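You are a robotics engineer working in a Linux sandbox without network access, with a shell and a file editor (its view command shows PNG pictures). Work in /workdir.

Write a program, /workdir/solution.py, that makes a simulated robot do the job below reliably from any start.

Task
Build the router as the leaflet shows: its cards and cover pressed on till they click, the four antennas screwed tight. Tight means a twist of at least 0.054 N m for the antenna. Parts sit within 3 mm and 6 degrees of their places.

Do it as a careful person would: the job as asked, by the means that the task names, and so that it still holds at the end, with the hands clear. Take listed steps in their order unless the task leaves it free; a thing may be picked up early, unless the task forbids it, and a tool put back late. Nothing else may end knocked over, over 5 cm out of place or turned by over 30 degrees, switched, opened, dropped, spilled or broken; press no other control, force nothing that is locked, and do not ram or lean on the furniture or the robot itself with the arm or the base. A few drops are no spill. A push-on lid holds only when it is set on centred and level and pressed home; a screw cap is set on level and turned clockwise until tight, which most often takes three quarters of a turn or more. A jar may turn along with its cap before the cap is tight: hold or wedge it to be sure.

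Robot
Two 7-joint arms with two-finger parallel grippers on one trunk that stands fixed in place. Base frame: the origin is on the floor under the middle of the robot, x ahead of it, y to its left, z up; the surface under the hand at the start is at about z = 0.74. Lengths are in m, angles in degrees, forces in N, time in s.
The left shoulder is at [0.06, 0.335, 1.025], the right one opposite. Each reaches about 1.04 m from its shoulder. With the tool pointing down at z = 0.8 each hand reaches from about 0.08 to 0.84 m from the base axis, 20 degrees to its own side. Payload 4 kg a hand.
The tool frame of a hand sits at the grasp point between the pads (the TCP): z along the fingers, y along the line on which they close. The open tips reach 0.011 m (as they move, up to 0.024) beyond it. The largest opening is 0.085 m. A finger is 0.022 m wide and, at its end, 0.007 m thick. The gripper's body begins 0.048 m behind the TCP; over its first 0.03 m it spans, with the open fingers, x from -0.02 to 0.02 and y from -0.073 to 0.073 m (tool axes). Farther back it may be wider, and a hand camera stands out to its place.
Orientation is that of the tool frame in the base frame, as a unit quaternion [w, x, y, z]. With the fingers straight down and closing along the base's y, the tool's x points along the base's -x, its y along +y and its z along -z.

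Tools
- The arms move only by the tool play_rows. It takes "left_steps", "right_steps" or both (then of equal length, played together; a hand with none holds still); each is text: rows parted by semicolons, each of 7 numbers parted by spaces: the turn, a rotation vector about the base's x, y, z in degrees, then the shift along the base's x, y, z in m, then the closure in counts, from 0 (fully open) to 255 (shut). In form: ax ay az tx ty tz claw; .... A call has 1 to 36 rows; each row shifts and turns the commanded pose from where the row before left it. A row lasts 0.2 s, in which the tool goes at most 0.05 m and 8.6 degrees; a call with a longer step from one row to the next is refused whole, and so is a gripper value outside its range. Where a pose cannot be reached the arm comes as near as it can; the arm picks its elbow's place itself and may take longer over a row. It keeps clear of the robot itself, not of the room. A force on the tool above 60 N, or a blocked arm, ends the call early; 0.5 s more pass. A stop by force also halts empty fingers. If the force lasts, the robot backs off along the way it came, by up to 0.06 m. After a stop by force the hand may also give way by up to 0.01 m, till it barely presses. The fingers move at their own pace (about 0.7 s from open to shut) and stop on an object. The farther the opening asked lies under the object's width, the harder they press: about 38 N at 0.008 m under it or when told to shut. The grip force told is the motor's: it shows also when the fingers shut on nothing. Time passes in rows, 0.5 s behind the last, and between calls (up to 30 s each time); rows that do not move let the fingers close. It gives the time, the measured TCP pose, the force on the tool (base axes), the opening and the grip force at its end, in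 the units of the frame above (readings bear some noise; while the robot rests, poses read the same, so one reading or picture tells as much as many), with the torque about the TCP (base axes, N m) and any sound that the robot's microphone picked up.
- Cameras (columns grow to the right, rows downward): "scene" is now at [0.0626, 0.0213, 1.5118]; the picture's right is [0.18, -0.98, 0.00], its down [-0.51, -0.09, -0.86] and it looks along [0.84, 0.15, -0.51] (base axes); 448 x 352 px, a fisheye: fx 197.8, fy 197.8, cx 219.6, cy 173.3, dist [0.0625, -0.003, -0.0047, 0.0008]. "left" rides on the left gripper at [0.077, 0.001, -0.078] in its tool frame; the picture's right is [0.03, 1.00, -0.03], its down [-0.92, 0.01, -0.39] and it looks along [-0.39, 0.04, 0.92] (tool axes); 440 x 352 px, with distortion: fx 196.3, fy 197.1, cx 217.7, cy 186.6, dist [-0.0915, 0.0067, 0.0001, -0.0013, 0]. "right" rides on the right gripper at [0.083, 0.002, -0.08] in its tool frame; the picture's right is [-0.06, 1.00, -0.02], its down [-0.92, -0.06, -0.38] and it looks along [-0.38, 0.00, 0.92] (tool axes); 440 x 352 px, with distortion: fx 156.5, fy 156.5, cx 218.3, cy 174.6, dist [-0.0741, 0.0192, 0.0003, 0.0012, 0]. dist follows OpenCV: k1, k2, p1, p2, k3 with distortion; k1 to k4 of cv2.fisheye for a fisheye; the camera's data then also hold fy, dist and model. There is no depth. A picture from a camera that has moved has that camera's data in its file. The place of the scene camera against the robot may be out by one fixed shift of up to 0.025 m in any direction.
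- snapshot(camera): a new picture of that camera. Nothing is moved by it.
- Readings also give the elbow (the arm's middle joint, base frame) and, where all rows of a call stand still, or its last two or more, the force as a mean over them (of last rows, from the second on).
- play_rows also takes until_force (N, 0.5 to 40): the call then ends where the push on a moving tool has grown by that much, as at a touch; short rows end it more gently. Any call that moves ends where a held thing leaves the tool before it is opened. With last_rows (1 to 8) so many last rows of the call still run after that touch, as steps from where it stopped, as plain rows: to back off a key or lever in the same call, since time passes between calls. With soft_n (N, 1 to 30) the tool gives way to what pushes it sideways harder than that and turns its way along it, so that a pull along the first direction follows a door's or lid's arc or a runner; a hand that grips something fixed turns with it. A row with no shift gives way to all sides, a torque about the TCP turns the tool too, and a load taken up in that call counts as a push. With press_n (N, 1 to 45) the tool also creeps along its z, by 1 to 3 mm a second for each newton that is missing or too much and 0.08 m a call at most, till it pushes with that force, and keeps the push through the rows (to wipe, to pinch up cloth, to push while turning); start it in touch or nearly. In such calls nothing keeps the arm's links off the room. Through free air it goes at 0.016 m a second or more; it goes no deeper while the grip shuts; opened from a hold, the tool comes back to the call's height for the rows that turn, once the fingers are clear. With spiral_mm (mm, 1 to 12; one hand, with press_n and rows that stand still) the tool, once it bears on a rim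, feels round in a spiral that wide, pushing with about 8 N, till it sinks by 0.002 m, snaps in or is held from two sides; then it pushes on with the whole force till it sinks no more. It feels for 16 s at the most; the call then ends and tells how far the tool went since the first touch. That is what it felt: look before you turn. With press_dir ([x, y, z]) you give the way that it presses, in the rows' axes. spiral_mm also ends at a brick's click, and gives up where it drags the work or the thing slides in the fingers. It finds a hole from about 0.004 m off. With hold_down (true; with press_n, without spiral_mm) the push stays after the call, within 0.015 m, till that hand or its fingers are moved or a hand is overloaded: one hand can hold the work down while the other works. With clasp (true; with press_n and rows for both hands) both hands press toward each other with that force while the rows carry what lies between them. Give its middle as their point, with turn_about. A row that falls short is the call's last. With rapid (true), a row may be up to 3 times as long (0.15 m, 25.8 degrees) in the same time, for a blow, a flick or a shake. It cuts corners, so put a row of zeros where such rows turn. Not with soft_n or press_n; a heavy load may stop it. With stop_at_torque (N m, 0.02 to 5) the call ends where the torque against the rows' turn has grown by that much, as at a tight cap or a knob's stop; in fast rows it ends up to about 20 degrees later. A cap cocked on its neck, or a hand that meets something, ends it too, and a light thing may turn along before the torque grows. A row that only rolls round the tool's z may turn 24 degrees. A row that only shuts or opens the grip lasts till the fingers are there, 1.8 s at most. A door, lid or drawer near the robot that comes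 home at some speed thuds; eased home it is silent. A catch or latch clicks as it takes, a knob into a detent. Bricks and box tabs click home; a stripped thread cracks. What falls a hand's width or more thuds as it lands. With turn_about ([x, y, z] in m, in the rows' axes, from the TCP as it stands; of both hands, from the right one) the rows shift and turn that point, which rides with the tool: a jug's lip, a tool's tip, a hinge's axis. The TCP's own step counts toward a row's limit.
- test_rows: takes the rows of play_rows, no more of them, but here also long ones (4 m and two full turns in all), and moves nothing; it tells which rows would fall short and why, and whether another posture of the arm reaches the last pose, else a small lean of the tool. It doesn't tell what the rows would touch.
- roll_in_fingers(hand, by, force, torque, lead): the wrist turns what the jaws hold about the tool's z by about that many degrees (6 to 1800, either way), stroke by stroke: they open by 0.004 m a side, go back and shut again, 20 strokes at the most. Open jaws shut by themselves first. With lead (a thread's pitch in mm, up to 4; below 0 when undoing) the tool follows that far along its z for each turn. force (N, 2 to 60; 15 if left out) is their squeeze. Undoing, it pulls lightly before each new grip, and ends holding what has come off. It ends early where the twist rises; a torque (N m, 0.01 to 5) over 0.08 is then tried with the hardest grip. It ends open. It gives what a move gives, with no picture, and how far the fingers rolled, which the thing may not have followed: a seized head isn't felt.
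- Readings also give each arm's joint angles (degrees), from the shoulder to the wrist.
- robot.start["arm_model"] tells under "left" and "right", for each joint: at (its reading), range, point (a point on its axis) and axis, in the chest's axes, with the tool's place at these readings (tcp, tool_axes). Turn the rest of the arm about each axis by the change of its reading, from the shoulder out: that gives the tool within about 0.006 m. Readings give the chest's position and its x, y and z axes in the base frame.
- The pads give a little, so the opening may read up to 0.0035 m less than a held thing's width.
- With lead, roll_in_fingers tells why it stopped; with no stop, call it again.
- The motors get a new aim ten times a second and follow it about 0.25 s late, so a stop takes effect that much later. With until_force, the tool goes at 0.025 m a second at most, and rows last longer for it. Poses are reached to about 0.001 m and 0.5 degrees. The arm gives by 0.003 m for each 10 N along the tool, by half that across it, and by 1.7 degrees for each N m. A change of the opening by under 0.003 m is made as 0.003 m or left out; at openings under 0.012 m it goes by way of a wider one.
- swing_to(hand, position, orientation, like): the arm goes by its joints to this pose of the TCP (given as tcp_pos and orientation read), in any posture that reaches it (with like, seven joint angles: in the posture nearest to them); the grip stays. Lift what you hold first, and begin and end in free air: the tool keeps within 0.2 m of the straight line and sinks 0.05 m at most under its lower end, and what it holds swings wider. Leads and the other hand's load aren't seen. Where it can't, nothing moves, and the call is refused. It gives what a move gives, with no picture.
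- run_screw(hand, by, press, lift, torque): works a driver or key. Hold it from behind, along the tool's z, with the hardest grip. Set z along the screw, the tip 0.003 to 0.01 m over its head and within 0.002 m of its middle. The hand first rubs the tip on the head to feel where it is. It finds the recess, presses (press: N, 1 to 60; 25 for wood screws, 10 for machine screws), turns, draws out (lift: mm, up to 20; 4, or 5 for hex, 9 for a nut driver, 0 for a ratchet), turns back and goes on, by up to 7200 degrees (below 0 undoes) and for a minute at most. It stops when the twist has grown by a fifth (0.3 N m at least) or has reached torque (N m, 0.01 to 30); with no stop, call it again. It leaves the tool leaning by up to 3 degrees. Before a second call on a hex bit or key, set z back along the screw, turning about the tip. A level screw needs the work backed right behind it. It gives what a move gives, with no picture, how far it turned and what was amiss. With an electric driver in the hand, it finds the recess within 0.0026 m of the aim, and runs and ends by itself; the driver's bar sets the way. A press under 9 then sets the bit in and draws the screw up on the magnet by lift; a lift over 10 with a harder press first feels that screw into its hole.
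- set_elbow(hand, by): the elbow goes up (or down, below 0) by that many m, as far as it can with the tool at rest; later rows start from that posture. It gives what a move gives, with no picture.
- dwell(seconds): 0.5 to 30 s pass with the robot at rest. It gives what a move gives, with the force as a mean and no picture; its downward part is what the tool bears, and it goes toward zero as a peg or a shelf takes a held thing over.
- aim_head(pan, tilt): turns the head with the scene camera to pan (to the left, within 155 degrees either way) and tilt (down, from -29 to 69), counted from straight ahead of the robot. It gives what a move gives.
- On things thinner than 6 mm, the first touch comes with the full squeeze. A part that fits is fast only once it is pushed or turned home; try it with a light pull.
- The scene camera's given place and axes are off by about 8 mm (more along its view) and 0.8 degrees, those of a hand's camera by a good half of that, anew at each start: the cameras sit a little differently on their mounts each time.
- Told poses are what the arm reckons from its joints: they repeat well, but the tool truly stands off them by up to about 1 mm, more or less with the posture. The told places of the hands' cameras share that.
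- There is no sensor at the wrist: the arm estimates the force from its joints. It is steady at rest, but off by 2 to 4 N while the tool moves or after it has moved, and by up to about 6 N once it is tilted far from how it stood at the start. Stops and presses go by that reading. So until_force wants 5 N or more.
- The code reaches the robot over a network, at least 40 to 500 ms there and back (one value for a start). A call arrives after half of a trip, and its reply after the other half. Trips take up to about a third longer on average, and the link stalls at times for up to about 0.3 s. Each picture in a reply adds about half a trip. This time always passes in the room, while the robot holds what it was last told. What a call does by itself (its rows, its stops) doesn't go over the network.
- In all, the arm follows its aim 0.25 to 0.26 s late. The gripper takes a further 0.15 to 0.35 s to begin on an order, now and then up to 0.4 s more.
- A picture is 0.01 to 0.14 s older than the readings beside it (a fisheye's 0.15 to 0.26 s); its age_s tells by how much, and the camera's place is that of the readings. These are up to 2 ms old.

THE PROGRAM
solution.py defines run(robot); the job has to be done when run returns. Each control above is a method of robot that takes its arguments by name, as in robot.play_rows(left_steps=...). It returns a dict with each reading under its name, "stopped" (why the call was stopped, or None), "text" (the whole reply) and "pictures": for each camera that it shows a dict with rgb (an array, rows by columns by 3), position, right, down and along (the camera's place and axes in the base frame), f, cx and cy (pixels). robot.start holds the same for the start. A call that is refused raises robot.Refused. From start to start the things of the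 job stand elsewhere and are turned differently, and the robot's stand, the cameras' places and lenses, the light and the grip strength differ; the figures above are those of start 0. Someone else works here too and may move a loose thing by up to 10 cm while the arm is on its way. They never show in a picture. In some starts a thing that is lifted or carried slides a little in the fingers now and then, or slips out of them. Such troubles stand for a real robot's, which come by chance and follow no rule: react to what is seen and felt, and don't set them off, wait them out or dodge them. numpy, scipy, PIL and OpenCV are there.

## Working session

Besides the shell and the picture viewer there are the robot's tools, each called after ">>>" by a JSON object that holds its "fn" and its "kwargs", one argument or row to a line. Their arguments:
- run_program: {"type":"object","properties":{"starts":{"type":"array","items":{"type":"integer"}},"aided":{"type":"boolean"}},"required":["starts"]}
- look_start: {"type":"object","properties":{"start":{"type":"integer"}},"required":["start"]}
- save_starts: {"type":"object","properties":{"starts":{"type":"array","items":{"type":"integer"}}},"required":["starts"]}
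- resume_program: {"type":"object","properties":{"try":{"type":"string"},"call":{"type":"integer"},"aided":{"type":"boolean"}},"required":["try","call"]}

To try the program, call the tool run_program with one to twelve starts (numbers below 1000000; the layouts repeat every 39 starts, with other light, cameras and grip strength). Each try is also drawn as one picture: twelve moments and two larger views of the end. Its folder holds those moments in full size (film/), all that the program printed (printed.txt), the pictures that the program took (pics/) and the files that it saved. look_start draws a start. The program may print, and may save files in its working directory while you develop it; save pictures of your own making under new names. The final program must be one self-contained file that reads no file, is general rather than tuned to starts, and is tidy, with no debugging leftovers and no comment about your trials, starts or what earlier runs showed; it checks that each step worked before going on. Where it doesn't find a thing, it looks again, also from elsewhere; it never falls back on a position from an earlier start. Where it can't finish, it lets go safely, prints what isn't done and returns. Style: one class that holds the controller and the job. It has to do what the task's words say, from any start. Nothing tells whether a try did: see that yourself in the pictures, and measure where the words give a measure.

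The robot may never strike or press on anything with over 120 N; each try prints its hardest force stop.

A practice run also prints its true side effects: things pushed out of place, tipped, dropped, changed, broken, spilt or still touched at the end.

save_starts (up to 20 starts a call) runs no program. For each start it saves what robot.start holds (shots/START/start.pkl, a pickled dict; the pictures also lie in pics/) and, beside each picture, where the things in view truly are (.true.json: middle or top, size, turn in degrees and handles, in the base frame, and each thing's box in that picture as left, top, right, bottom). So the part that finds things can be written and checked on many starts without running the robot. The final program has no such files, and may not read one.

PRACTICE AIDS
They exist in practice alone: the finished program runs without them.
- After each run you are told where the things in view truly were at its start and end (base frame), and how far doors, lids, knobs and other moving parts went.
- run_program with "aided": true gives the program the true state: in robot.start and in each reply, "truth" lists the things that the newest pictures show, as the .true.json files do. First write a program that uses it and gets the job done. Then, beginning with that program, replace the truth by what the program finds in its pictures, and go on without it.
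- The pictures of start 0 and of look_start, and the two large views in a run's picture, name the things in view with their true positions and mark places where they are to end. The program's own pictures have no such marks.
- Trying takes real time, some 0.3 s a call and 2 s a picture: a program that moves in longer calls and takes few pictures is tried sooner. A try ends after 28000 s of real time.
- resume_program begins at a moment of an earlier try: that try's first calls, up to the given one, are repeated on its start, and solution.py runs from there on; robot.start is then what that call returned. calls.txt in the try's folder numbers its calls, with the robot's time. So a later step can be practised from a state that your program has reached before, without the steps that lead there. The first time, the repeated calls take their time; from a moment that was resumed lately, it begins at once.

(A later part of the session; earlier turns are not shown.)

```bash
cd /workdir && sed -n 1,300p src/e_class.py
```

```text
# ---------------------------------------------------------------- the controller and the job

INSIDE = ["main board", "blue card", "red card", "yellow card", "small heat sink", "copper heat sink",
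          "light guide", "battery", "fan"]
FIXED = 0.01
LEVEL = (3, 3, FIXED, FIXED, FIXED, 3)


class RouterBuilder:
    """Finds the parts with the hands' cameras and fits them in the leaflet's order."""

    def __init__(self, robot):
        self.robot, self.now, self.clicked = robot, robot.start, False
        self.hand = "right"
        self.arms = {}
        for hand, side in HANDS.items():
            shoulder = np.add(robot.start["arm_model"][hand]["point"][1], robot.start["chest position"]) * 1000
            bracket = inv(self.pose(hand)) @ camera_pose(robot.start["pictures"][hand])
            self.arms[hand] = Record(shoulder=shoulder, bracket=bracket, mount=np.eye(4), aim=self.pose(hand), opening=WIDE,
                                     home=frame((400, 420 * side, 1050)) @ spin(180) @ DOWN, white=None, whiter=None)
        self.scale, self.mat, self.load = 0.96, None, None
        self.parts = [Record(name=name, sort=sort, pose=None, seat=None, done=False, tries=0, ghosts=[])
                      for name, sort in KINDS.items() for _ in sort.seats or [None]]
        self.shell = self.parts[0]

    # ------------------------------------------------------------ what is where

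    @property
    def arm(self):
        return self.arms[self.hand]

    @property
    def zoom(self):
        return np.diag([self.scale] * 3 + [1])

    def named(self, *names):
        return [part for part in self.parts if part.name in names]

    def middle(self, part):
        return carry(part.pose, UP * part.sort.size[2] * self.scale / 2)

    def seat(self, part):
        return self.named(part.sort.base)[0].pose @ frame(np.multiply(part.seat, self.scale))

    def sits(self, part):
        """Whether a part lies in its seat, as last seen."""
        error = inv(self.seat(part)) @ part.pose
        turn = math.remainder(heading(error[:, 0]), part.sort.repeat) * (part.name != "antenna")
        return norm(error[:2, 3]) < 2.2 and -4 < error[2, 3] < 1.6 and tilt(error) < 4 and abs(turn) < 4.5

    def blocks(self, but=None):
        """The boxes of all that is known to stand on the bench."""
        return [box for part in self.parts if part.pose is not None and part is not but
                for box in part.pose @ self.zoom @ part.sort.blocks]

    def obstacles(self, but=None):
        if self.mat is None:
            return np.array([block((200, 1200), (-900, 900), (0, 900))])
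        unseen = [UNSEEN] * all(part.pose is None for part in self.named("antenna"))
        return np.array(self.blocks(but) + [self.mat @ self.zoom @ box for box in [*BENCH, *unseen]])

    def clearance(self, poses):
        """How near the hand and its load come to anything in these poses."""
        boxes = gripper(self.arm.opening)
        if self.load:
            boxes = np.r_[boxes, inv(self.load.tool) @ self.zoom @ self.load.part.sort.blocks]
        theirs = self.obstacles(self.load and self.load.part)
        if self.mat is not None:
            theirs = np.r_[theirs, [self.mat @ LEAFLET]]
        return gaps(np.array(poses)[:, None] @ boxes, theirs).min()

    # ------------------------------------------------------------ moving

    def pose(self, hand=None):
        w, x, y, z = self.now[f"{hand or self.hand}_orientation"]
        return frame(np.multiply(self.now[f"{hand or self.hand}_tcp_pos"], 1000),
                     Rotation.from_quat([x, y, z, w]).as_rotvec(degrees=True))

    def width(self):
        return max(self.now[f"{self.hand}_gripper_width"] * 1000, 0)

    def posture(self, hand, pose):
        """The joint angles that give a pose with the elbow up; None if they come near a limit or a straight wrist."""
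        upper, fore, wrist = 421, 314, 309.5
        reach = carry(pose, (0, 0, -wrist)) - self.arms[hand].shoulder
        span = norm(reach)
        if not 280 < span < 722:
            return None
        elbow = math.acos((span ** 2 - upper ** 2 - fore ** 2) / (2 * upper * fore))
        pitch = math.acos(reach[2] / span) - math.atan2(fore * math.sin(elbow), upper + fore * math.cos(elbow))
        pitch, elbow, side = math.degrees(pitch), math.degrees(elbow), HANDS[hand]
        rest = nod(-pitch - elbow) @ spin(-heading(reach)) @ pose
        joints = [-side * heading(reach), pitch, 0, elbow, side * heading(rest[:2, 2]), tilt(rest), -side * heading(rest[2, :2])]
        return joints if rest[0, 2] > 0.3 and joints[5] < 110 and abs(joints[6]) < 145 else None

    def play(self, poses, **options):
        """Moves the working hand through poses, one to a row. Tells whether it got to the last."""
        arm = self.arm
        claw = round(255 * (1 - arm.opening / WIDE))
        for first in range(0, len(poses), 36):
            rows = []
            for pose in poses[first:first + 36]:
                step, arm.aim = step_between(arm.aim, pose), pose
                rows.append("%.4f %.4f %.4f %.6f %.6f %.6f %d" % (*step[3:], *step[:3] / 1000, claw))
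            self.now = self.robot.play_rows(**{f"{self.hand}_steps": ";".join(rows)}, **options)
            self.clicked |= "click" in self.now["text"]
            if self.load:
                self.load.part.pose = self.pose() @ inv(self.load.tool)
            if self.now["stopped"] or "press_n" in options or norm(step_between(arm.aim, self.pose())) > 6:
                arm.aim = self.pose()
                return False
        return True

    def swing(self, pose):
        x, y, z, w = Rotation.from_matrix(pose[:3, :3]).as_quat().tolist()
        self.now = self.robot.swing_to(hand=self.hand, position=(pose[:3, 3] / 1000).tolist(), orientation=[w, x, y, z],
                                       like=self.posture(self.hand, pose))
        self.arm.aim = pose

    def route(self, start, end, pace=40):
        """Poses along a straight line, on which the wrist rolls the way that keeps it off its stops."""
        ends = []
        for pose in (start, end):
            lean = bend(-UP, pose[:3, 2])
            outward = heading(pose[:3, 3] - self.arm.shoulder)
            roll = heading((spin(-outward) @ frame(turn=-lean) @ pose)[:, 0])
            ends.append(np.r_[pose[:3, 3], lean, outward + roll])
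        way = ends[1] - ends[0]
        count = math.ceil(max(norm(way[:3]) / pace, (norm(way[3:6]) + abs(way[6])) / 8.4, 0.5))
        return [frame(at[:3], at[3:6]) @ spin(at[6] + 180) @ DOWN for at in np.linspace(*ends, count + 1)[1:]]

    def shift(self, by, pace=15, **options):
        return self.play(self.route(self.arm.aim, frame(by) @ self.arm.aim, pace), **options)

    def set_fingers(self, opening):
        self.arm.opening = min(opening, WIDE)
        self.play([self.arm.aim])

    def path(self, goal):
        """The lowest way to a goal, up, across and down, that is clear and within reach."""
        start, best = self.arm.aim, None
        for height in min(start[2, 3], goal[2, 3]) + np.arange(0, 300, 20):
            up, over = (raised(pose, max(height - pose[2, 3], 0)) for pose in (start, goal))
            merit = min(self.clearance([up] + self.route(up, over, 12)), 10)
            merit -= 3 * sum(self.posture(self.hand, pose) is None for pose in [up] + self.route(up, over))
            if best is None or merit > best[0] + 1:
                best = merit, up, over
            if merit == 10:
                break
        corners = [start, *best[1:], goal]
        return [pose for here, there in zip(corners, corners[1:]) if norm(step_between(here, there)) > 1e-3
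                for pose in self.route(here, there) + [there]] or [goal]

    def travel(self, goal):
        """Takes the working hand to a pose through free air. Tells whether it got there, with its load."""
        for attempt in range(3):
            if self.play(self.path(goal)):
                return self.holding() or not self.load
            if self.load and not self.holding():
                return False
            if attempt:
                self.shift(UP * max(self.arm.home[2, 3] - self.arm.aim[2, 3], 20))
                self.swing(self.arm.home)
        return False

    def go_home(self):
        self.travel(self.arm.home)
        if abs(self.now[f"{self.hand}_joint angles"][2]) > 20:
            self.swing(self.arm.home)

    def use(self, hand):
        """Makes a hand the working one; the other gets out of its way."""
        if hand != self.hand:
            self.go_home()
            self.hand = hand

    def line_up(self, goal, way, heights):
        """Comes in toward a goal from the side of `way` by steps, taking out at each how far the arm is off."""
        for height in heights:
            error = step_between(self.pose(), frame(way * height) @ goal)
            if height == heights[-2] and norm(np.cross(error[:3], way)) < 0.3:
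                return
            aim = placed(frame(turn=error[3:] * 0.7) @ self.arm.aim, self.arm.aim[:3, 3] + error[:3])
            self.play(self.route(self.arm.aim, aim, 3))

    def feel(self, goal, way, past, pace=1.0):
        """Goes on to `past` beyond a goal unless something is touched. Gives how far short of the goal it ends."""
        short = math.inf
        while True:
            before, short = short, (self.pose() - goal)[:3, 3] @ way
            if before - short < 0.7 or self.shift(-way * (short + past), pace, until_force=6):
                return (self.pose() - goal)[:3, 3] @ way
            if (self.pose() - goal)[:3, 3] @ way < 1.5:
                return (self.pose() - goal)[:3, 3] @ way

    # ------------------------------------------------------------ looking

    def picture(self):
        """A view from the working hand, in which its own fingers are marked as not clear."""
        arm = self.arm
        view = straighten(self.robot.snapshot(camera=self.hand)["pictures"][self.hand])
        view.camera = view.told @ arm.mount
        view.clear &= 1 - cv2.dilate(shadow(view, self.pose() @ gripper(self.width())[:-1]), np.ones((3, 3)))
        teal = None if arm.whiter is None else self.mat_colour(view)
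        view.white = arm.white = arm.white if teal is None else np.float32(teal * arm.whiter)
        return view

    def mat_colour(self, view):
        colours, valid = plan_view(view, self.mat @ frame((0, -38, 0)), 390, 140, 6, view.clear & 1 - shadow(view, self.blocks()))
        return np.median(colours[valid > 0], axis=0) + 1 if valid.sum() > 150 else None

    def vantage(self, point, distance, outward, across, roll):
        """The reachable, free pose nearest to one from which the camera sees a point from a given side."""
        facing = spin(heading(point - self.arm.shoulder))
        for more, farther in sorted(itertools.product(range(-60, 61, 4), range(0, 200, 20)), key=lambda c: abs(c[0]) + c[1] / 8):
            sight = facing @ frame(turn=(across, -outward - more, 0))
            pose = sight @ spin(180 + roll) @ nod(13) @ DOWN
            pose = placed(pose, point + sight[:3, 2] * (distance + farther) - carry(pose, self.arm.bracket[:3, 3]))
            if self.posture(self.hand, pose) and self.clearance([pose]) > 14:
                return pose
        return self.arm.home

    def look(self, point, distance, outward=0, across=0, roll=0):
        self.arm.opening = WIDE
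        self.travel(self.vantage(point, distance, outward, across, roll))
        return self.picture()

    def look_twice(self, point, distance, tall):
        """Two views of a point from different sides: the first from above, unless a tall thing is looked for."""
        if norm((point - self.arm.shoulder)[:2]) > 840:
            self.use(min(HANDS, key=lambda hand: norm(point - self.arms[hand].shoulder)))
        sides = ((40, -25), (40, 25)) if tall else ((0, 0), (10, 30))
        return [self.look(point, distance, *side) for side in sides]

    def sights(self, part, pose, views):
        """Pairs each view with the pixels in which nothing known can hide the part."""
        whole = pose @ self.zoom @ part.sort.box
        whole[:3, 2:] = whole[:3, 2:] @ [[0.7, 0.3], [0, 1]] if part.name in ("battery", "light guide") else whole[:3, 2:]
        return [(view, view.clear & 1 - shadow(view, [box for box in self.blocks(part) if may_hide(box, whole, view.camera[:3, 3])]))
                for view in views]

    def refine(self, part, guess, views):
        """The pose near a guess that matches the views best, after how much they resemble the part there."""
        shape, sights = part.sort.shape, self.sights(part, guess, views)
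        hazes = (1.1, 0.5) if part.name == "cover" else (2.2, 1.1, 0.5)
        spread = np.array([8, 8, 6, 12, 12, 8]) if part.name != "antenna" else np.array([6, 6, 3, 3, 3, FIXED])
        loose = fit(shape, guess, self.scale, sights, spread, hazes).pose
        found = [(resemblance(shape, loose, self.scale, sights), loose)]
        seed = guess if part.name == "cover" else loose
        if tilt(seed) < 8:
            floors = self.mat[2, 3] - np.array([0, 8 * self.scale])
            if part.seat and norm((self.seat(part) - seed)[:2, 3]) < 5:
                floors = np.array([self.seat(part)[2, 3]])
            level = frame((*seed[:2, 3], floors[np.abs(floors - seed[2, 3]).argmin()])) @ spin(heading(seed[:, 0]))
            level = fit(shape, level, self.scale, sights, np.minimum(LEVEL, spread), hazes[-2:]).pose
            score = resemblance(shape, level, self.scale, sights)
            if tilt(loose) < 3 and abs(loose[2, 3] - level[2, 3]) < 1.3:
                return score, level
            found.append((score, level))
        return max(found, key=lambda item: item[0])

    def leads(self, part, point, views, faces):
        """Rough poses, with their scores, at which two views of a point may show the part."""
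        known = [other.pose @ self.zoom @ other.sort.box for other in self.parts if other.pose is not None and other is not part
                 and not (part.tries and other.name in ("shell", "main board"))]
        if faces is None:
            return spot_rods([(view, view.clear) for view in views], self.scale, frame((*point[:2], self.mat[2, 3])), 200)
        clear, found = views[0].clear & 1 - shadow(views[0], known), []
        for lying, level in itertools.product(faces, (0, 16) if part.tries else (0,)):
            plane = frame((*point[:2], self.mat[2, 3] + level))
            found += scan(views[0], clear, part.sort, self.scale, plane, 140 + part.sort.size.max() / 3, lying)
        return [(score - 0.15 * (norm(pose[:2, 3] - point[:2]) / 170) ** 2, pose) for score, pose in found]

    def pick_out(self, part, looks, faces):
        """The best sighting of a part, as (score, pose), in pairs of views given with their points."""
        leads = [(*lead, views) for point, views in looks for lead in self.leads(part, point, views, faces)]
        taken = part.ghosts + [self.middle(other) for other in self.named(part.name) if other is not part and other.pose is not None]
        tried, found = [], [(0, None)]
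        for _, guess, views in sorted(leads, key=lambda lead: -lead[0]):
            if len(tried) < 5 and all(norm(step_between(guess, other)) > 15 for other in tried):
                score, pose = self.refine(part, guess, views)
                middle = carry(pose, UP * part.sort.size[2] / 2)
                if all(norm((middle - other)[:2]) > 12 for other in taken):
                    tried.append(guess)
                    found.append((score, pose))
        return max(found, key=lambda item: item[0])

    def find(self, parts, spots, distance):
        """Looks for parts at some spots of the bench, and for those that aren't there all over it."""
        tall = parts[0].name == "antenna"
        for area in [spots] + [[spot] for spot in sorted(SPOTS, key=lambda spot: math.dist(spot, spots[0]))]:
            points = carry(self.mat, [(*spot, 70 * tall) for spot in area])
            looks = [(point, self.look_twice(point, distance, tall)) for point in points]
            for part in parts:
                score, pose = self.pick_out(part, looks, None if tall else [np.eye(4)])
                part.pose = pose if score > 0.4 else None
            parts = [part for part in parts if part.pose is None]
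            if not parts:
```

```bash
cd /workdir && sed -n 300,600p src/e_class.py
```

```text
            if not parts:
                return
        raise RuntimeError(f"the {parts[0].name} is nowhere to be seen")

    def locate(self, part):
        """Measures a part's pose from close by, searching for it if it isn't where it was. Gives the views."""
        for _ in range(5):
            point, tall = self.middle(part), part.name == "antenna" and tilt(part.pose) < 45
            views = self.look_twice(point, 130 + 0.7 * part.sort.size.max(), tall)
            found = [self.refine(part, part.pose, views)]
            if found[0][0] < 0.6:
                found.append(self.pick_out(part, [(point, views)], None if tall else [np.eye(4)]))
            score, pose = max(found, key=lambda item: item[0])
            if score > 0.45:
                part.pose = pose
                if norm(self.middle(part) - point) < 30:
                    return views
            else:
                part.ghosts.append(point)
                part.pose = None
                self.find([part], [carry(inv(self.mat), point)[:2]], 240 + 0.4 * part.sort.size.max())
        raise RuntimeError(f"the {part.name} can't be made out")

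    def check_base(self, part, views):
        """Measures anew what a part is to sit on, since that has some play."""
        base = self.named(part.sort.base)[0]
        spread = (1, 1, FIXED, FIXED, FIXED, 0.4)
        base.pose = fit(base.sort.shape, base.pose, self.scale, self.sights(base, base.pose, views), spread, (1.1, 0.5)).pose

    def find_shell(self):
        shape = self.shell.sort.shape
        for point in np.array([(620, 0, 760), (560, -250, 760), (560, 220, 760), (420, 0, 760), (780, -100, 760)]):
            view = self.look(point, 400)
            found = []
            for top in spot_shell(view, frame(point)):
                view.white = self.shell_colour(view, top)
                pose = fit(shape, raised(top, -15), self.scale, [(view, view.clear)], (10, 10, 20, FIXED, FIXED, 5), (2, 0.5)).pose
                found.append((resemblance(shape, pose, self.scale, [(view, view.clear)]), pose))
            score, pose = max(found, key=lambda item: item[0], default=(0, None))
            if score > 0.45:
                self.mat = self.shell.pose = pose
                return
        raise RuntimeError("the router's shell is nowhere to be seen")

    @staticmethod
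    def shell_colour(view, top):
        return np.float32(np.percentile(plan_view(view, top, 100, 60, 4, view.clear)[0], 75, axis=(0, 1)))

    def calibrate(self, hand, spread):
        """Views the shell from all round, to learn its pose and size and how the hand's camera really sits."""
        self.use(hand)
        arm, shell = self.arm, self.shell
        sides = ((280, 0, 0, 0), (230, 10, 0, 90), (220, 10, -35, 30), (200, 30, 0, 0), (220, 10, 35, -30),
                 (230, 10, 0, -90), (160, -15, 0, 0))
        views = [self.look(carry(shell.pose, UP * 20), *side) for side in sides]
        found = fit(shell.sort.shape, shell.pose, self.scale, [(view, view.clear) for view in views], spread,
                    (5, 3, 1.5, 0.5), (5, 5, 8, 0.6, 0.6, 0.6))
        self.mat = shell.pose = found.pose
        self.scale, arm.mount = found.scale, found.shifted
        for view in views:
            view.camera = view.told @ arm.mount
        whites = [self.shell_colour(view, raised(shell.pose, DECK)) for view in views[:-1]]
        arm.white = whites[0]
        arm.whiter = np.median([white / self.mat_colour(view) for white, view in zip(whites, views)], axis=0)

    # ------------------------------------------------------------ planning

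    def holds(self, part, pose, options):
        """For each hand and grip, the best way to hold a part that lies in a pose; with endless cost if there is none."""
        rooms = np.array([2.5, 4.5, 8, 11])
        obstacles = self.obstacles(part)
        likes = np.array([pose @ spin(turn) for turn in range(0, 360, part.sort.repeat)])
        found = []
        for grip in options:
            tools = likes @ grip.tool
            boxes = tools[:, None, None] @ np.array([gripper(min(grip.width + 2 * room, WIDE)) for room in rooms])
            free = np.cumprod(gaps(boxes, obstacles, 1.0).min(2) > -0.2, axis=1).sum(1)
            brush = -gaps(boxes[:, 0], self.mat @ LEAFLET, 0.0).sum(1)
            for hand in HANDS:
                best = Record(cost=math.inf)
                for k in np.flatnonzero(free * (tools[:, 2, 2] < 0.05) * (np.abs(tools[:, 2, 1]) < 0.65)):
                    joints = self.posture(hand, tools[k])
                    if joints and self.posture(hand, raised(tools[k], 50)):
                        room = rooms[free[k] - 1]
                        cost = grip.cost / 2 + 50 / room ** 2 + brush[k] / 25 + (joints[6] / 130) ** 2
                        if cost < best.cost:
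                            best = Record(cost=cost, hand=hand, grip=grip, pose=likes[k], opening=grip.width + 1.3 * room + 2)
                found.append(best)
        return found

    def rests(self, part):
        """Poses at a free spot of the mat in which a part may be put down, to take it anew."""
        size = part.sort.size * self.scale
        others = np.array(self.blocks(part) + list(self.mat @ self.zoom @ BENCH[2:]))
        spots = np.array([self.mat @ frame((x, y, 0)) for x in range(-100, 301, 20) for y in (-140, -30)])
        room = gaps(spots @ block((-1, 1), (-1, 1), (0, 10)), others, norm(size) / 2 + 25)
        spot = spots[np.argmax(room - np.abs(spots[:, 1, 3]) / 20)]
        faces = [np.eye(4)] * (part.name != "antenna")
        if tilt(part.pose) > 45:
            faces += [nod(90) @ spin(turn) for turn in range(0, part.sort.repeat, 90)]
        return [spot @ spin(turn) @ grounded(face, size) for face in faces for turn in range(0, 360 if tilt(face) else part.sort.repeat, 45)]

    def plan(self, part):
        """The first of the fewest and easiest moves that bring a part to its seat: how to hold it before and after."""
        options = grips(part.sort, self.scale, tilt(part.pose) > 45)
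        holds = [self.holds(part, pose, options) for pose in (part.pose, self.seat(part))]
        if min(first.cost + last.cost for first, last in zip(*holds)) > 11:
            holds += [self.holds(part, pose, options) for pose in self.rests(part)]
        costs = np.array([[hold.cost for hold in row] for row in holds])
        moves = costs[:, None] + costs + 5
        to_go = np.where(np.arange(len(holds)) == 1, 0, math.inf)
        for _ in range(3):
            to_go = np.minimum(to_go, (moves.min(2) + to_go).min(1))
        total = moves[0] + to_go[:, None]
        stop, choice = np.unravel_index(total.argmin(), total.shape)
        return (holds[0][choice], holds[stop][choice], stop == 1) if total.min() < math.inf else None

    # ------------------------------------------------------------ handling

    def holding(self):
        return bool(self.load) and abs(self.width() - self.load.width) < 4.5

    def let_go(self, opening, rise):
        self.load = None
        self.set_fingers(opening)
        self.shift(rising(self.arm.aim) * rise)

    def take(self, part, hold, views):
        """Picks a part up, after a last look that it still lies there. Tells whether the hand holds it."""
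        self.use(hold.hand)
        part.pose, grip = hold.pose, hold.grip
        way, rise = rising(part.pose @ grip.tool), part.sort.size[2] - part.sort.lows[0] + 14
        self.arm.opening = min(hold.opening, WIDE)
        if not self.travel(frame(way * (rise + 8)) @ part.pose @ grip.tool):
            return False
        score, pose = self.refine(part, part.pose, views + [self.picture()])
        if score < 0.35 or norm((pose - part.pose)[:3, 3]) > 4:
            return False
        part.pose, goal = pose, pose @ grip.tool
        self.line_up(goal, way, (rise, rise - 5, rise - 7, rise - 9))
        if self.feel(goal, way, 0, 2) < 2.5:
            self.set_fingers(0)
            error = twist(inv(goal) @ self.pose()) * (1, 0, 1, 0, 1, 0)
            self.load = Record(part=part, width=grip.width, tool=grip.tool @ frame(error[:3], error[3:]))
            if self.holding():
                self.shift(UP * 30, 8)
                return True
        self.let_go(hold.opening, rise)
        return False

    def check_load(self, view):
        """Measures how the part sits in the fingers now."""
        part = self.load.part
        sights = self.sights(part, part.pose, [view])
        pose = fit(part.sort.shape, part.pose, self.scale, sights, (3, 3, 3, 4, 4, 2), (1.1, 0.5)).pose
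        error = step_between(part.pose, pose)
        if norm(error[:3]) < 2.5 and norm(error[3:]) < 4:
            pose = fit(part.sort.shape, part.pose, self.scale, sights, (0.5, 0.5, FIXED, FIXED, FIXED, 0.3), (0.5,)).pose
        part.pose, self.load.tool = pose, inv(pose) @ self.pose()

    def put(self, part, hold, seating):
        """Carries the load to its place and lowers it there, feeling for the seat if it comes down on the rim."""
        depth = part.sort.depth * self.scale * seating
        likeness_turn = inv(self.seat(part)) @ hold.pose
        if self.holding() and self.travel(raised(hold.pose @ self.load.tool, depth + 12)):
            view = self.picture()
            self.check_load(view)
            if seating:
                self.check_base(part, [view])
            goal = (self.seat(part) @ likeness_turn if seating else hold.pose) @ self.load.tool
            self.line_up(goal, UP, depth + np.array([8, 5, 3.5, 2.7, 2]))
            if self.feel(goal, UP, 5) > max(depth / 2, 1.8) and seating:
                self.play([self.arm.aim] * 3, press_n=8, spiral_mm=3, press_dir=[0, 0, -1])
        if self.holding():
            self.let_go(min(hold.opening, hold.grip.width + 9), part.sort.size[2] - part.sort.lows[0] + 20)
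        else:
            self.load = None
            part.pose = frame((*part.pose[:2, 3], self.mat[2, 3])) @ spin(heading(part.pose[:, 0]))

    def press(self, part):
        """Presses a part home with the shut fingertips. Tells whether it clicked."""
        top = carry(part.pose, UP * part.sort.size[2] * self.scale)
        for lean, hand in sorted(itertools.product(range(0, 50, 5), HANDS), key=lambda c: c[0] + 22 * (c[1] != self.hand)):
            pose = spin(heading(top - self.arms[hand].shoulder) + 180) @ nod(lean) @ DOWN
            pose = placed(pose, top - carry(pose, (-min(lean, 11), 0, fingertip(0))))
            if self.posture(hand, pose) and self.posture(hand, raised(pose, 30)):
                self.use(hand)
                self.arm.opening = 0
                if self.travel(raised(pose, 10)) and self.feel(pose, UP, 6, 1.5) < 3:
                    for force in (20, 32, 45):
                        if not self.clicked:
                            self.play([self.arm.aim] * 6, press_n=force, press_dir=[0, 0, -1])
                self.shift(UP * 40)
                break
        return self.clicked

    def strokes(self, part):
        """The hand, and its poses, for the longest clockwise stroke on an antenna that stands on its stud."""
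        obstacles, found = self.obstacles(part), []
        for hand, grip in itertools.product(HANDS, grips(part.sort, self.scale, False)):
            facing = frame(part.pose[:3, 3]) @ spin(heading(part.pose[:3, 3] - self.arms[hand].shoulder) + 180)
            poses = []
            for turn in np.arange(4.2, 110, 8.4):
                ends = np.array([facing @ spin(sign * turn) @ grip.tool for sign in (1, -1)])
                if not all(self.posture(hand, raised(end, 15)) for end in ends) or gaps(ends[:, None] @ gripper(26), obstacles).min() < 5:
                    break
                poses = [ends[0], *poses, ends[1]]
            found.append((len(poses) - grip.cost - 3 * (hand != self.hand), hand, poses))
        return max(found, key=lambda item: item[0])[1:]

    def screw(self, part):
        """Screws an antenna down stroke by stroke. Tells whether it came tight."""
        hand, poses = self.strokes(part)
        self.use(hand)
        self.arm.opening = 26
        middle = len(poses) // 2
        if not self.travel(raised(poses[middle], 35)) or self.feel(poses[middle], UP, 0, 4) > 2.5:
            self.shift(UP * 35)
            return False
        self.play(poses[middle::-1])
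        for _ in range(math.ceil(1300 / 8.4 / (len(poses) - 1))):
            self.set_fingers(12 * self.scale - 3)
            self.play(poses[1:])
            self.set_fingers(22)
            self.play(poses[-2::-1])
        self.shift(UP * 35)
        return True

    # ------------------------------------------------------------ the job

    def install(self, part):
        """Brings a part to its seat and fastens it, going by where it is seen to be before each move."""
        self.clicked = False
        for _ in range(10):
            views = self.locate(part)
            if norm((self.seat(part) - part.pose)[:2, 3]) < 30:
                self.check_base(part, views)
            if not self.sits(part):
                plan = self.plan(part)
                if plan is None:
                    raise RuntimeError(f"there is no way to take hold of the {part.name}")
                if self.take(part, plan[0], views):
                    part.tries += 1
                    self.put(part, *plan[1:])
            elif self.screw(part) if part.name == "antenna" else not part.sort.clicks or self.clicked or self.press(part):
                part.done = True
                return
        raise RuntimeError(f"the {part.name} won't go into its place")

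    def install_all(self, name):
        for seat in KINDS[name].seats:
            part = min((part for part in self.named(name) if not part.done), key=lambda part: norm((part.pose - self.mat)[:2, 3]))
            part.seat = seat
            self.install(part)

    def survey(self):
        for self.hand in ("left", "right"):
            self.swing(self.arm.home)
        self.find_shell()
        self.calibrate("right", (10, 10, 15, FIXED, FIXED, 3, 4))
        self.calibrate("left", (1, 1, 0.5, FIXED, FIXED, 0.3))
        self.find(self.named("antenna"), [(-290, 30)], 300)
        self.find(self.named("cover"), [(-280, -80)], 340)
        self.use("right")
        self.find(self.named(*INSIDE), [(250, 70), (420, 70), (420, -120), (250, -120), (50, -150)], 260)

    def build(self):
        try:
            self.survey()
            for name in INSIDE + ["cover", "antenna"]:
                self.install_all(name)
        except (RuntimeError, self.robot.Refused) as trouble:
            print(f"Stopped: {trouble}.")
        self.go_home()
        missing = [part.name for part in self.parts[1:] if not part.done]
        print("Not done: " + ", ".join(missing) + "." if missing else "The router is built.")


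def run(robot):
    RouterBuilder(robot).build()
```

```bash
cd /workdir && cat dev_log.py mk.sh lg.sh lab.py; df -h /workdir; du -sh runs/*|tail -20
```

```text
# ======== dev only
import pickle, time, os, traceback
np.set_printoptions(suppress=True, linewidth=250, precision=2)
TN={'shell':'router shell','main board':'main board','blue card':'blue radio card','red card':'red radio card','yellow card':'yellow radio card','small heat sink':'small heat sink','copper heat sink':'copper heat sink','fan':'cooling fan','light guide':'light guide','battery':'backup battery','cover':'router cover','antenna':'antenna'}
class Spy:
    def __init__(s, robot):
        s.r=robot; s.start=robot.start; s.Refused=robot.Refused; s.n=0; s.np=0; s.truth=[]; s.t=0
        s.out=open('moves.txt','w',buffering=1); s.pics=open('pics.pkl','wb'); s.b=None; s.t0=time.time()
    def say(s,*a): print('[%d p%d t%.0f]'%(s.n,s.np,s.t),*a,file=s.out)
    def __getattr__(s,name):
        def f(**k):
            r=getattr(s.r,name)(**k); s.n+=1; s.t=r.get('time_s',s.t); b=s.b
            if name=='snapshot':
                s.truth=r.get('truth') or []
                pickle.dump(dict(cam=k['camera'],tag=str(s.np),pic=r['pictures'][k['camera']],truth=s.truth,state={k:v for k,v in b.now.items() if k not in('pictures','truth','arm_model')},world=s.world()),s.pics); s.pics.flush(); s.np+=1
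            else:
                h=b.hand; opt={a:v for a,v in k.items() if 'steps' not in a and name!='swing_to'}
                ex={a:v for a,v in r.items() if not a.startswith(('left_','right_','chest','head','time_s','text','pictures','truth','stopped')) and 'joints allow' not in a}
                if opt or ex or r['stopped'] or name=='swing_to': s.say('   ',name[:5],h[0],opt,(r['stopped'] or '')[:90],ex,'F',r[h+'_ft_force'],'M',r[h+'_moment'],np.round(np.array(r[h+'_tcp_pos'])*1000,1),'w',r[h+'_gripper_width'],r[h+'_grip_force'])
            return r
        return f
    def world(s): return {k:v for k,v in vars(s.b).items() if k not in('robot','now')}
def terr(b,part,pose):
    T=[t for t in b.robot.truth if t['name']==TN[part.name]]
    if pose is None or not T: return ''
    c=carry(pose,UP*part.sort.size[2]*b.scale/2); t=min(T,key=lambda t:norm(np.array(t['centre'])*1000-c))
    return 'err %s yaw %.1f tilt %.1f/%s'%((c-np.array(t['centre'])*1000).round(1),math.remainder(heading(pose[:,0])-t['yaw'],min(part.sort.repeat,90)),tilt(pose),t.get('tilt'))
def wrap(name,show):
    f=getattr(RouterBuilder,name,None)
    if f is None: return
    def g(b,*a,**k):
        pre=(b.load.part.pose if name=='check_load' else b.named(a[0].sort.base)[0].pose if name=='check_base' else None)
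        r=f(b,*a,**k)
        try: b.robot.say(name,*show(b,r,pre,*a))
        except Exception: b.robot.say(name,'logfail',traceback.format_exc()[-200:])
        return r
    setattr(RouterBuilder,name,g)
def hshow(h): return '%s cost %.1f w %.0f open %.0f lean %.0f'%(h.hand,h.cost,h.grip.width,h.opening,(180-tilt(h.pose@h.grip.tool))*np.sign((h.pose@h.grip.tool)[2,0]+1e-3))
wrap('refine',lambda b,r,pre,p,g,v:(p.name,'%.2f'%r[0],len(v),r[1][:3,3].round(),terr(b,p,r[1])))
wrap('pick_out',lambda b,r,pre,p,*a:(p.name,'%.2f'%r[0]))
wrap('calibrate',lambda b,r,pre,h,*a:(h,round(b.scale,4),twist(b.arm.mount),terr(b,b.shell,b.shell.pose)))
wrap('sits',lambda b,r,pre,p:(p.name,r,(inv(b.seat(p))@p.pose)[:3,3],round(tilt(p.pose),1),round(math.remainder(heading((inv(b.seat(p))@p.pose)[:,0]),p.sort.repeat),1)))
wrap('plan',lambda b,r,pre,p:(p.name,*((hshow(r[0]),'->',hshow(r[1]),r[2]) if r else ())))
wrap('check_load',lambda b,r,pre,*a:(twist(inv(pre@b.load.tool)@b.pose()),r,terr(b,b.load.part,b.load.part.pose)))
wrap('check_base',lambda b,r,pre,p,v:(twist(inv(pre)@b.named(p.sort.base)[0].pose)[[0,1,5]],terr(b,b.named(p.sort.base)[0],b.named(p.sort.base)[0].pose)))
wrap('line_up',lambda b,r,pre,g,*a:(step_between(g,b.pose()),))
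wrap('feel',lambda b,r,pre,g,*a:(step_between(g,b.pose()),))
wrap('take',lambda b,r,pre,p,*a:(p.name,r,round(b.width(),1),np.round(b.now[b.hand+'_joint angles'])))
wrap('press',lambda b,r,pre,p:(p.name,r))
wrap('screw',lambda b,r,pre,p:(p.name,r))
wrap('strokes',lambda b,r,pre,p:(r[0],len(r[1]),round(180-tilt(r[1][0]))))
_inst=RouterBuilder.install
def _install(b,part):
    s=b.robot; s.say('=== install',part.name,'wall %.0f'%(time.time()-s.t0))
    pickle.dump(s.world(),open('state_%d.pkl'%s.n,'wb'))
    if part.name in STOP_AT: raise RuntimeError('dev stop')
    return _inst(b,part)
RouterBuilder.install=_install
def resume(robot,fn):
    s=Spy(robot); b=s.b=RouterBuilder.__new__(RouterBuilder); vars(b).update(pickle.loads(fn) if isinstance(fn,bytes) else pickle.load(open(fn,'rb'))); b.robot=s
    for p in b.parts: p.sort=KINDS[p.name]
    b.now=robot.dwell(seconds=0.5)
    return b
def run(robot):
    s=Spy(robot); s.b=RouterBuilder(s)
    try: s.b.build()
    except Exception: print(traceback.format_exc()[-900:])
    print('wall %.0f sim %.0f pics %d'%(time.time()-s.t0,s.t,s.np))
STOP_AT=()
#!/bin/bash
# mk.sh [extra python line or file]
cd /workdir; cat src/*.py dev_log.py > solution.py
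if [ -f "$1" ]; then cat "$1" >> solution.py; else echo "$1" >> solution.py; fi
python -c "import solution"
#!/bin/bash
# lg.sh run pattern
sed -e 's/stopped in row \([0-9]*\) ([a-z]* hand): /r\1 /; s/the force on the tool changed by as much as was asked[^{]*/TOUCH /; s/; the co[^{]*/ /; s/{} //g; s/, .press_dir.: \[0, 0, -1\]//; s/the [a-z]* tool went since the first touch/went/; s/ M \[[^]]*\]//; s/  */ /g; s/\[ /[/g' "$1" | tr -d "'" | grep -E "${2:-.}"
import os
os.environ['OMP_NUM_THREADS']=os.environ['OPENBLAS_NUM_THREADS']='1'
import pickle,glob,time,sys
for _f in sorted(glob.glob('/workdir/src/*.py')): exec(compile(open(_f).read(),_f,'exec'))
cv2.setNumThreads(1)
np.set_printoptions(suppress=True,linewidth=220,precision=2)
STARTS=list(range(13))+[14]
def load(s): return pickle.load(open(glob.glob(f'/workdir/runs/01[01]_start{s}/log.pkl')[0],'rb'))
def toolpose(st,h):
    w,x,y,z=st[h+'_orientation']; return frame(np.array(st[h+'_tcp_pos'])*1000,Rotation.from_quat([x,y,z,w]).as_rotvec(degrees=True))
def mkview(l,mount=np.eye(4),soft=0.7,mask=True):
    v=straighten(l['pic']); h=l['cam']; v.camera=v.told@mount; v.softness=soft; v.tool=toolpose(l['state'],h); v.hand=h
    v.opening=max(0,l['state'][h+'_gripper_width']*1000); v.truth=l['truth']; v.tag=l['tag']
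    if mask: v.clear&=1-cv2.dilate(shadow(v,v.tool@gripper(v.opening)[:-1]),np.ones((3,3)))
    return v
def tpose(t): return frame(np.array(t['centre'])*1000-[0,0,t['size'][2]*500])@spin(t['yaw'])
def alltruth(L,name): return [t for l in L for t in l['truth'] or [] if name in t['name']]
def tscale(L):
    a=b=0
    for n,sz in (('teal',(880,340)),('shell',(250,160)),('cover',(250,136))):
        for t in alltruth(L,n)[:1]:
            a+=np.dot(sz,t['size'][:2])*1000;b+=np.dot(sz,sz)
    return a/b
def save(fn,im): cv2.imwrite(fn,np.clip(im,0,255).astype(np.uint8)[:,:,::-1])
def sheet(ims,cols,size,fn='v/a.png',tags=None):
    out=[]
    for i,im in enumerate(ims):
        k=min(size[0]/im.shape[1],size[1]/im.shape[0]); im=cv2.resize(np.float32(im),(int(im.shape[1]*k),int(im.shape[0]*k)),interpolation=cv2.INTER_CUBIC if k>1 else cv2.INTER_AREA)
        z=np.zeros((size[1]+2,size[0]+2,3),np.uint8); z[:im.shape[0],:im.shape[1]]=np.clip(im if im.ndim==3 else im[...,None],0,255)
        if tags: cv2.putText(z,str(tags[i]),(2,13),0,0.45,(0,0,0),3);cv2.putText(z,str(tags[i]),(2,13),0,0.45,(255,255,0),1)
        out.append(z)
    while len(out)%cols: out.append(out[0]*0)
    save(fn,np.vstack([np.hstack(out[i:i+cols]) for i in range(0,len(out),cols)]))
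def trio(m): return np.hstack([m.rgb,(m.rgb-m.rest)*(0.5+0.5*m.usable[...,None]),128+2*m.rest*m.usable[...,None]])
def cost(m): return float((np.log1p((m.rest**2).sum(2)/300)*m.usable).sum()) if m else 0
def tune(make,p,keys,obs,steps):
    def c(p):
        m=make(p); return sum(cost(compare(v,cl,m,inv(v.camera)@P,s,0.3)) for v,cl,P,s in obs)
    for st in steps:
        for k in keys:
            a=[c({**p,k:p[k]+i*st}) for i in (-1,0,1)]; cur=a[0]+a[2]-2*a[1]
            p[k]+=st*float(np.clip((a[0]-a[2])/2/cur,-1.5,1.5) if cur>0 else np.argmin(a)-1)
        print({k:round(p[k],1) for k in keys},round(a[1]),flush=True)
    return p
def calib(): return pickle.load(open('/workdir/cal.pkl','rb'))[0]
def target(v,name):
    T=[t for t in v.truth if name in t['name']]
    return min(T,key=lambda t:norm(project(v,np.array(t['centre'])*1000)-v.middle+[0,25])) if T else None
TN={'shell':'router shell','main board':'main board','blue card':'blue radio card','red card':'red radio card','yellow card':'yellow radio card','small heat sink':'small heat sink','copper heat sink':'copper heat sink','fan':'cooling fan','light guide':'light guide','battery':'backup battery','cover':'router cover','antenna':'antenna'}
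def matcolour(v,S):
    pic,ok=plan_view(v,S@frame((0,-38,0)),390,140,6,v.clear)
    return np.median(pic[ok>0],axis=0)
def whiteratio(L,c,h):
    R=[]
    for l in L:
        if l['tag']=='cal' and l['cam']==h:
            v=mkview(l,c[h][1]); pic,ok=plan_view(v,c[h][0]@frame((0,0,18)),110,70,4,v.clear); R.append(np.percentile(pic[ok>0],75,axis=0)/matcolour(v,c[h][0]))
    return np.median(R,axis=0)
def pics(run):
    f=open(f'/workdir/runs/{run}/pics.pkl','rb');L=[]
    while True:
        try: L.append(pickle.load(f))
        except EOFError: return L
def builder(l):
    b=RouterBuilder.__new__(RouterBuilder); vars(b).update(pickle.loads(pickle.dumps(l['world']))); b.now=l['state']
    for p in b.parts: p.sort=KINDS[p.name]
    return b
def review(l):
    b=builder(l); b.robot=Record(snapshot=lambda camera:{'pictures':{camera:l['pic']}}); v=b.picture(); v.truth=l['truth']; return v
def near(l,name,pose):
    T=[t for t in l['truth'] if t['name']==TN[name]]
    return min(T,key=lambda t:norm(np.array(t['centre'])*1000-pose[:3,3])) if T else None
Filesystem      Size  Used Avail Use% Mounted on
/dev/vda        252G  2.4G   79G   3% /
34M	runs/010_start0
34M	runs/010_start14
34M	runs/011_start1
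33M	runs/011_start10
34M	runs/011_start11
35M	runs/011_start12
36M	runs/011_start2
35M	runs/011_start3
35M	runs/011_start4
35M	runs/011_start5
34M	runs/011_start6
33M	runs/011_start7
34M	runs/011_start8
35M	runs/011_start9
67M	runs/012_start0
59M	runs/012_start1
70M	runs/012_start14
63M	runs/012_start3
53M	runs/012_start5
63M	runs/012_start8
```

```bash
cd /workdir && ./lg.sh runs/012_start0/moves.txt '.' | sed -n '/=== install main/,$p' | cut -c1-230 | head -70; ls runs/012_start0
```

```text
[84 p39 t179] === install main board wall 244
[88 p41 t185] refine main board 0.83 2 [517. -247. 752.] err [-0.4 -0.2 -0.8] yaw 0.2 tilt 3.6/4
[88 p41 t185] sits main board False [325.71 -153.73 -3.98] 3.6 -2.9
[88 p41 t185] plan main board left cost 1.0 w 20 open 37 lean 4 -> left cost 0.9 w 20 open 37 lean 0 True
[90 p41 t190] swing r F [0.3, 0.1, 1.2] [399.9 -420. 1049.5] w 0.0851 0.1
[92 p42 t194] refine main board 0.73 3 [517. -247. 752.] err [-0.4 -0.5 -0.5] yaw 0.4 tilt 4.0/4
[96 p42 t199] line_up [0.31 0.85 14.63 -0.18 -0.05 0.39]
[97 p42 t202] play_ l {until_force: 6} F [-0.9, 0.0, -0.1] [498.2 -229.8 780.9] w 0.0367 0.1
[97 p42 t202] feel [-0.19 0.35 -0.47 -0.18 -0.05 0.39]
[99 p42 t205] take main board True 20.5 [49. 68. -9. 34. 6. 75. -48.]
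[101 p43 t208] check_load [-0.22 0.42 0. -0.02 -0.01 0.24] None err [0.2 -0.5 -1.1] yaw -0.1 tilt 0.3/1
[101 p43 t208] check_base [0.31 0.41 0.04] err [0.6 -1.2 -1.8] yaw 0.1 tilt 0.0/0
[104 p43 t212] line_up [0.05 0.26 10.26 -0.1 -0.04 0.21]
[105 p43 t214] play_ l {until_force: 6} r10 TOUCH F [-1.6, 0.7, 0.8] [669.3 84.2 792.3] w 0.0205 37.9
[106 p43 t216] play_ l {until_force: 6} r7 TOUCH F [-0.5, 0.9, -0.4] [669.3 84.9 792.3] w 0.0205 37.7
[106 p43 t216] feel [0.85 -0.04 6.36 -0. -0.61 0.32]
[107 p43 t230] play_ l {press_n: 8, spiral_mm: 3} r3 it sank and bears again, or is held from two sides {went: [-0.0065, -0.0006, -0.0042]} F [-0.1, 0.3, -0.5] [663.1 84.1 787.9] w 0.0205 37.4
[113 p45 t236] refine main board 0.81 2 [685. 70. 756.] err [-0.2 -0.8 -1. ] yaw 0.2 tilt 0.0/0
[113 p45 t236] check_base [-0.17 -0.8 0.06] err [0.8 0. -1.8] yaw 0.2 tilt 0.0/0
[113 p45 t236] sits main board True [0.68 -1.36 0. ] 0.0 0.0
[113 p45 t236] === install blue card wall 323
[118 p47 t246] refine blue card 0.84 2 [784. -302. 747.] err [0. -0.3 -0.3] yaw 0.3 tilt 0.0/0
[118 p47 t246] sits blue card False [426.39 93.12 -10.95] 0.0 -84.9
[118 p47 t246] plan blue card right cost 1.5 w 39 open 55 lean 10 -> right cost 1.5 w 39 open 55 lean 10 False
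[120 p48 t248] refine blue card 0.84 3 [784. -302. 747.] err [-0.1 -0.3 -0.3] yaw 0.3 tilt 0.0/0
[122 p48 t251] line_up [0.2 -0.05 13.4 0.24 0.02 0.22]
[123 p48 t253] play_ r {until_force: 6} F [1.0, 1.3, 2.2] [782.3 -302.1 773.9] w 0.0552 0.0
[123 p48 t253] feel [0.2 0.25 -0.4 0.24 0.02 0.22]
[125 p48 t257] take blue card True 38.7 [1. 63. -2. 47. 2. 60. -1.]
[127 p49 t260] check_load [1.44 -0.06 -2.33 -0.03 1.39 0.02] None err [0.7 0.7 2.4] yaw -0.3 tilt 1.2/0
[132 p49 t265] line_up [-0.21 -0.33 3.12 0.06 0.12 0.3 ]
[133 p49 t267] play_ r {until_force: 6} r6 TOUCH F [0.0, 2.0, 1.4] [545.1 -7.1 774.7] w 0.0387 37.6
[133 p49 t267] feel [-0.31 -0.53 3.12 0.24 -0.05 0.31]
[139 p51 t273] refine blue card 0.89 2 [546. -6. 747.] err [0. -0.1 -0.3] yaw 0.2 tilt 0.0/0
[139 p51 t273] sits blue card False [142.16 -158.94 -10.92] 0.0 -45.0
[139 p51 t273] plan blue card left cost 1.0 w 28 open 44 lean 0 -> left cost 1.4 w 28 open 40 lean 0 True
[141 p51 t278] swing r F [0.4, 0.2, 2.1] [400. -420.3 1050.7] w 0.0851 0.1
[143 p52 t282] refine blue card 0.86 3 [546. -6. 747.] err [-0. -0.3 -0.3] yaw 0.2 tilt 0.0/0
[147 p52 t286] line_up [-0.7 0.04 10.62 -0.21 0.09 0.23]
[148 p52 t288] play_ l {until_force: 6} F [-0.8, 0.6, -0.3] [545.6 -6.2 773. ] w 0.0444 0.0
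[148 p52 t288] feel [-0.4 0.14 -0.88 -0.31 0.14 0.23]
[150 p52 t291] take blue card True 27.5 [32. 52. -6. 72. 5. 56. 10.]
[152 p53 t294] check_load [1.04 0.45 0. 0. 0. -0.24] None err [0.2 -0.5 -0.3] yaw 0.4 tilt 0.0/0
[152 p53 t294] check_base [0.07 0.22 0.07] err [0. -0.9 -1. ] yaw 0.3 tilt 0.0/0
[157 p53 t299] line_up [-0.13 -0.72 5.55 -0. -0.09 0.08]
[158 p53 t302] play_ l {until_force: 6} r10 TOUCH F [-0.2, 1.0, 0.6] [711. 128.7 785.6] w 0.0275 37.8
[158 p53 t302] feel [0.47 0.08 1.45 -0. -0.09 0.08]
[164 p55 t308] refine blue card 0.84 2 [712. 128. 759.] err [-0. -0.5 -0.5] yaw 0.4 tilt 0.3/0
[164 p55 t308] check_base [-0.73 0.02 0.01] err [0.1 -0.2 -1. ] yaw 0.3 tilt 0.0/0
[164 p55 t308] sits blue card False [0.35 0.08 1.79] 0.3 0.1
[164 p55 t308] plan blue card left cost 3.1 w 28 open 36 lean -0 -> left cost 8.6 w 28 open 33 lean 0 True
[166 p56 t311] refine blue card 0.84 3 [712. 128. 759.] err [0. -0.6 -0.5] yaw 0.3 tilt 0.0/0
[170 p56 t317] line_up [0.59 0.01 9.98 0.14 0.24 -0.05]
[171 p56 t319] play_ l {until_force: 6} F [-0.4, -0.2, 0.7] [712.1 128.3 786.2] w 0.0356 0.0
[171 p56 t319] feel [0.09 -0.09 -0.52 0.02 0.24 -0.05]
[173 p56 t321] take blue card True 27.5 [19. 64. 7. 41. -6. 75. -12.]
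[175 p57 t323] check_load [0.01 0.52 -0. -0. 0. -0.3 ] None err [0.3 -0.8 -0.4] yaw 0.6 tilt 0.1/0
[175 p57 t323] check_base [0.5 0.01 0.07] err [0.1 -0.7 -1. ] yaw 0.4 tilt 0.0/0
[180 p57 t328] line_up [0.68 0.14 4.87 -0.03 0.09 0.07]
[181 p57 t331] play_ l {until_force: 6} r10 TOUCH F [-1.3, 0.2, 0.2] [712.8 128.7 786.2] w 0.0275 38.2
[182 p57 t333] play_ l {until_force: 6} r6 TOUCH F [-0.9, 0.6, 0.5] [713.2 128.6 786.2] w 0.0275 38.4
[182 p57 t333] feel [1.28 -0.26 1.77 0.08 0.09 0.07]
[188 p59 t339] refine blue card 0.84 2 [712. 129. 759.] err [0.9 -0.2 -0.7] yaw 0.4 tilt 0.6/0
[188 p59 t339] check_base [-0.21 0.3 -0.04] err [-0.6 -0.5 -1. ] yaw 0.3 tilt 0.0/0
[188 p59 t339] sits blue card False [-0.25 -0.33 1.67] 0.6 0.1
[188 p59 t339] plan blue card left cost 3.1 w 28 open 36 lean -1 -> left cost 3.1 w 28 open 36 lean 0 True
[190 p60 t342] refine blue card 0.84 3 [712. 129. 759.] err [0.9 -0.3 -0.6] yaw 0.3 tilt 0.5/0
[194 p60 t346] line_up [1.14 -0.14 9.62 0.33 -0.18 -0.1 ]
[195 p60 t348] play_ l {until_force: 6} F [-0.6, 0.6, -0.5] [712.9 128.3 786.4] w 0.0363 0.1
[195 p60 t348] feel [1.04 -0.24 -0.18 0.21 -0.18 -0.1 ]
calls.txt
film
film.png
moves.txt
pics
pics.pkl
printed.txt
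solution.py
state_113.pkl
state_84.pkl
```

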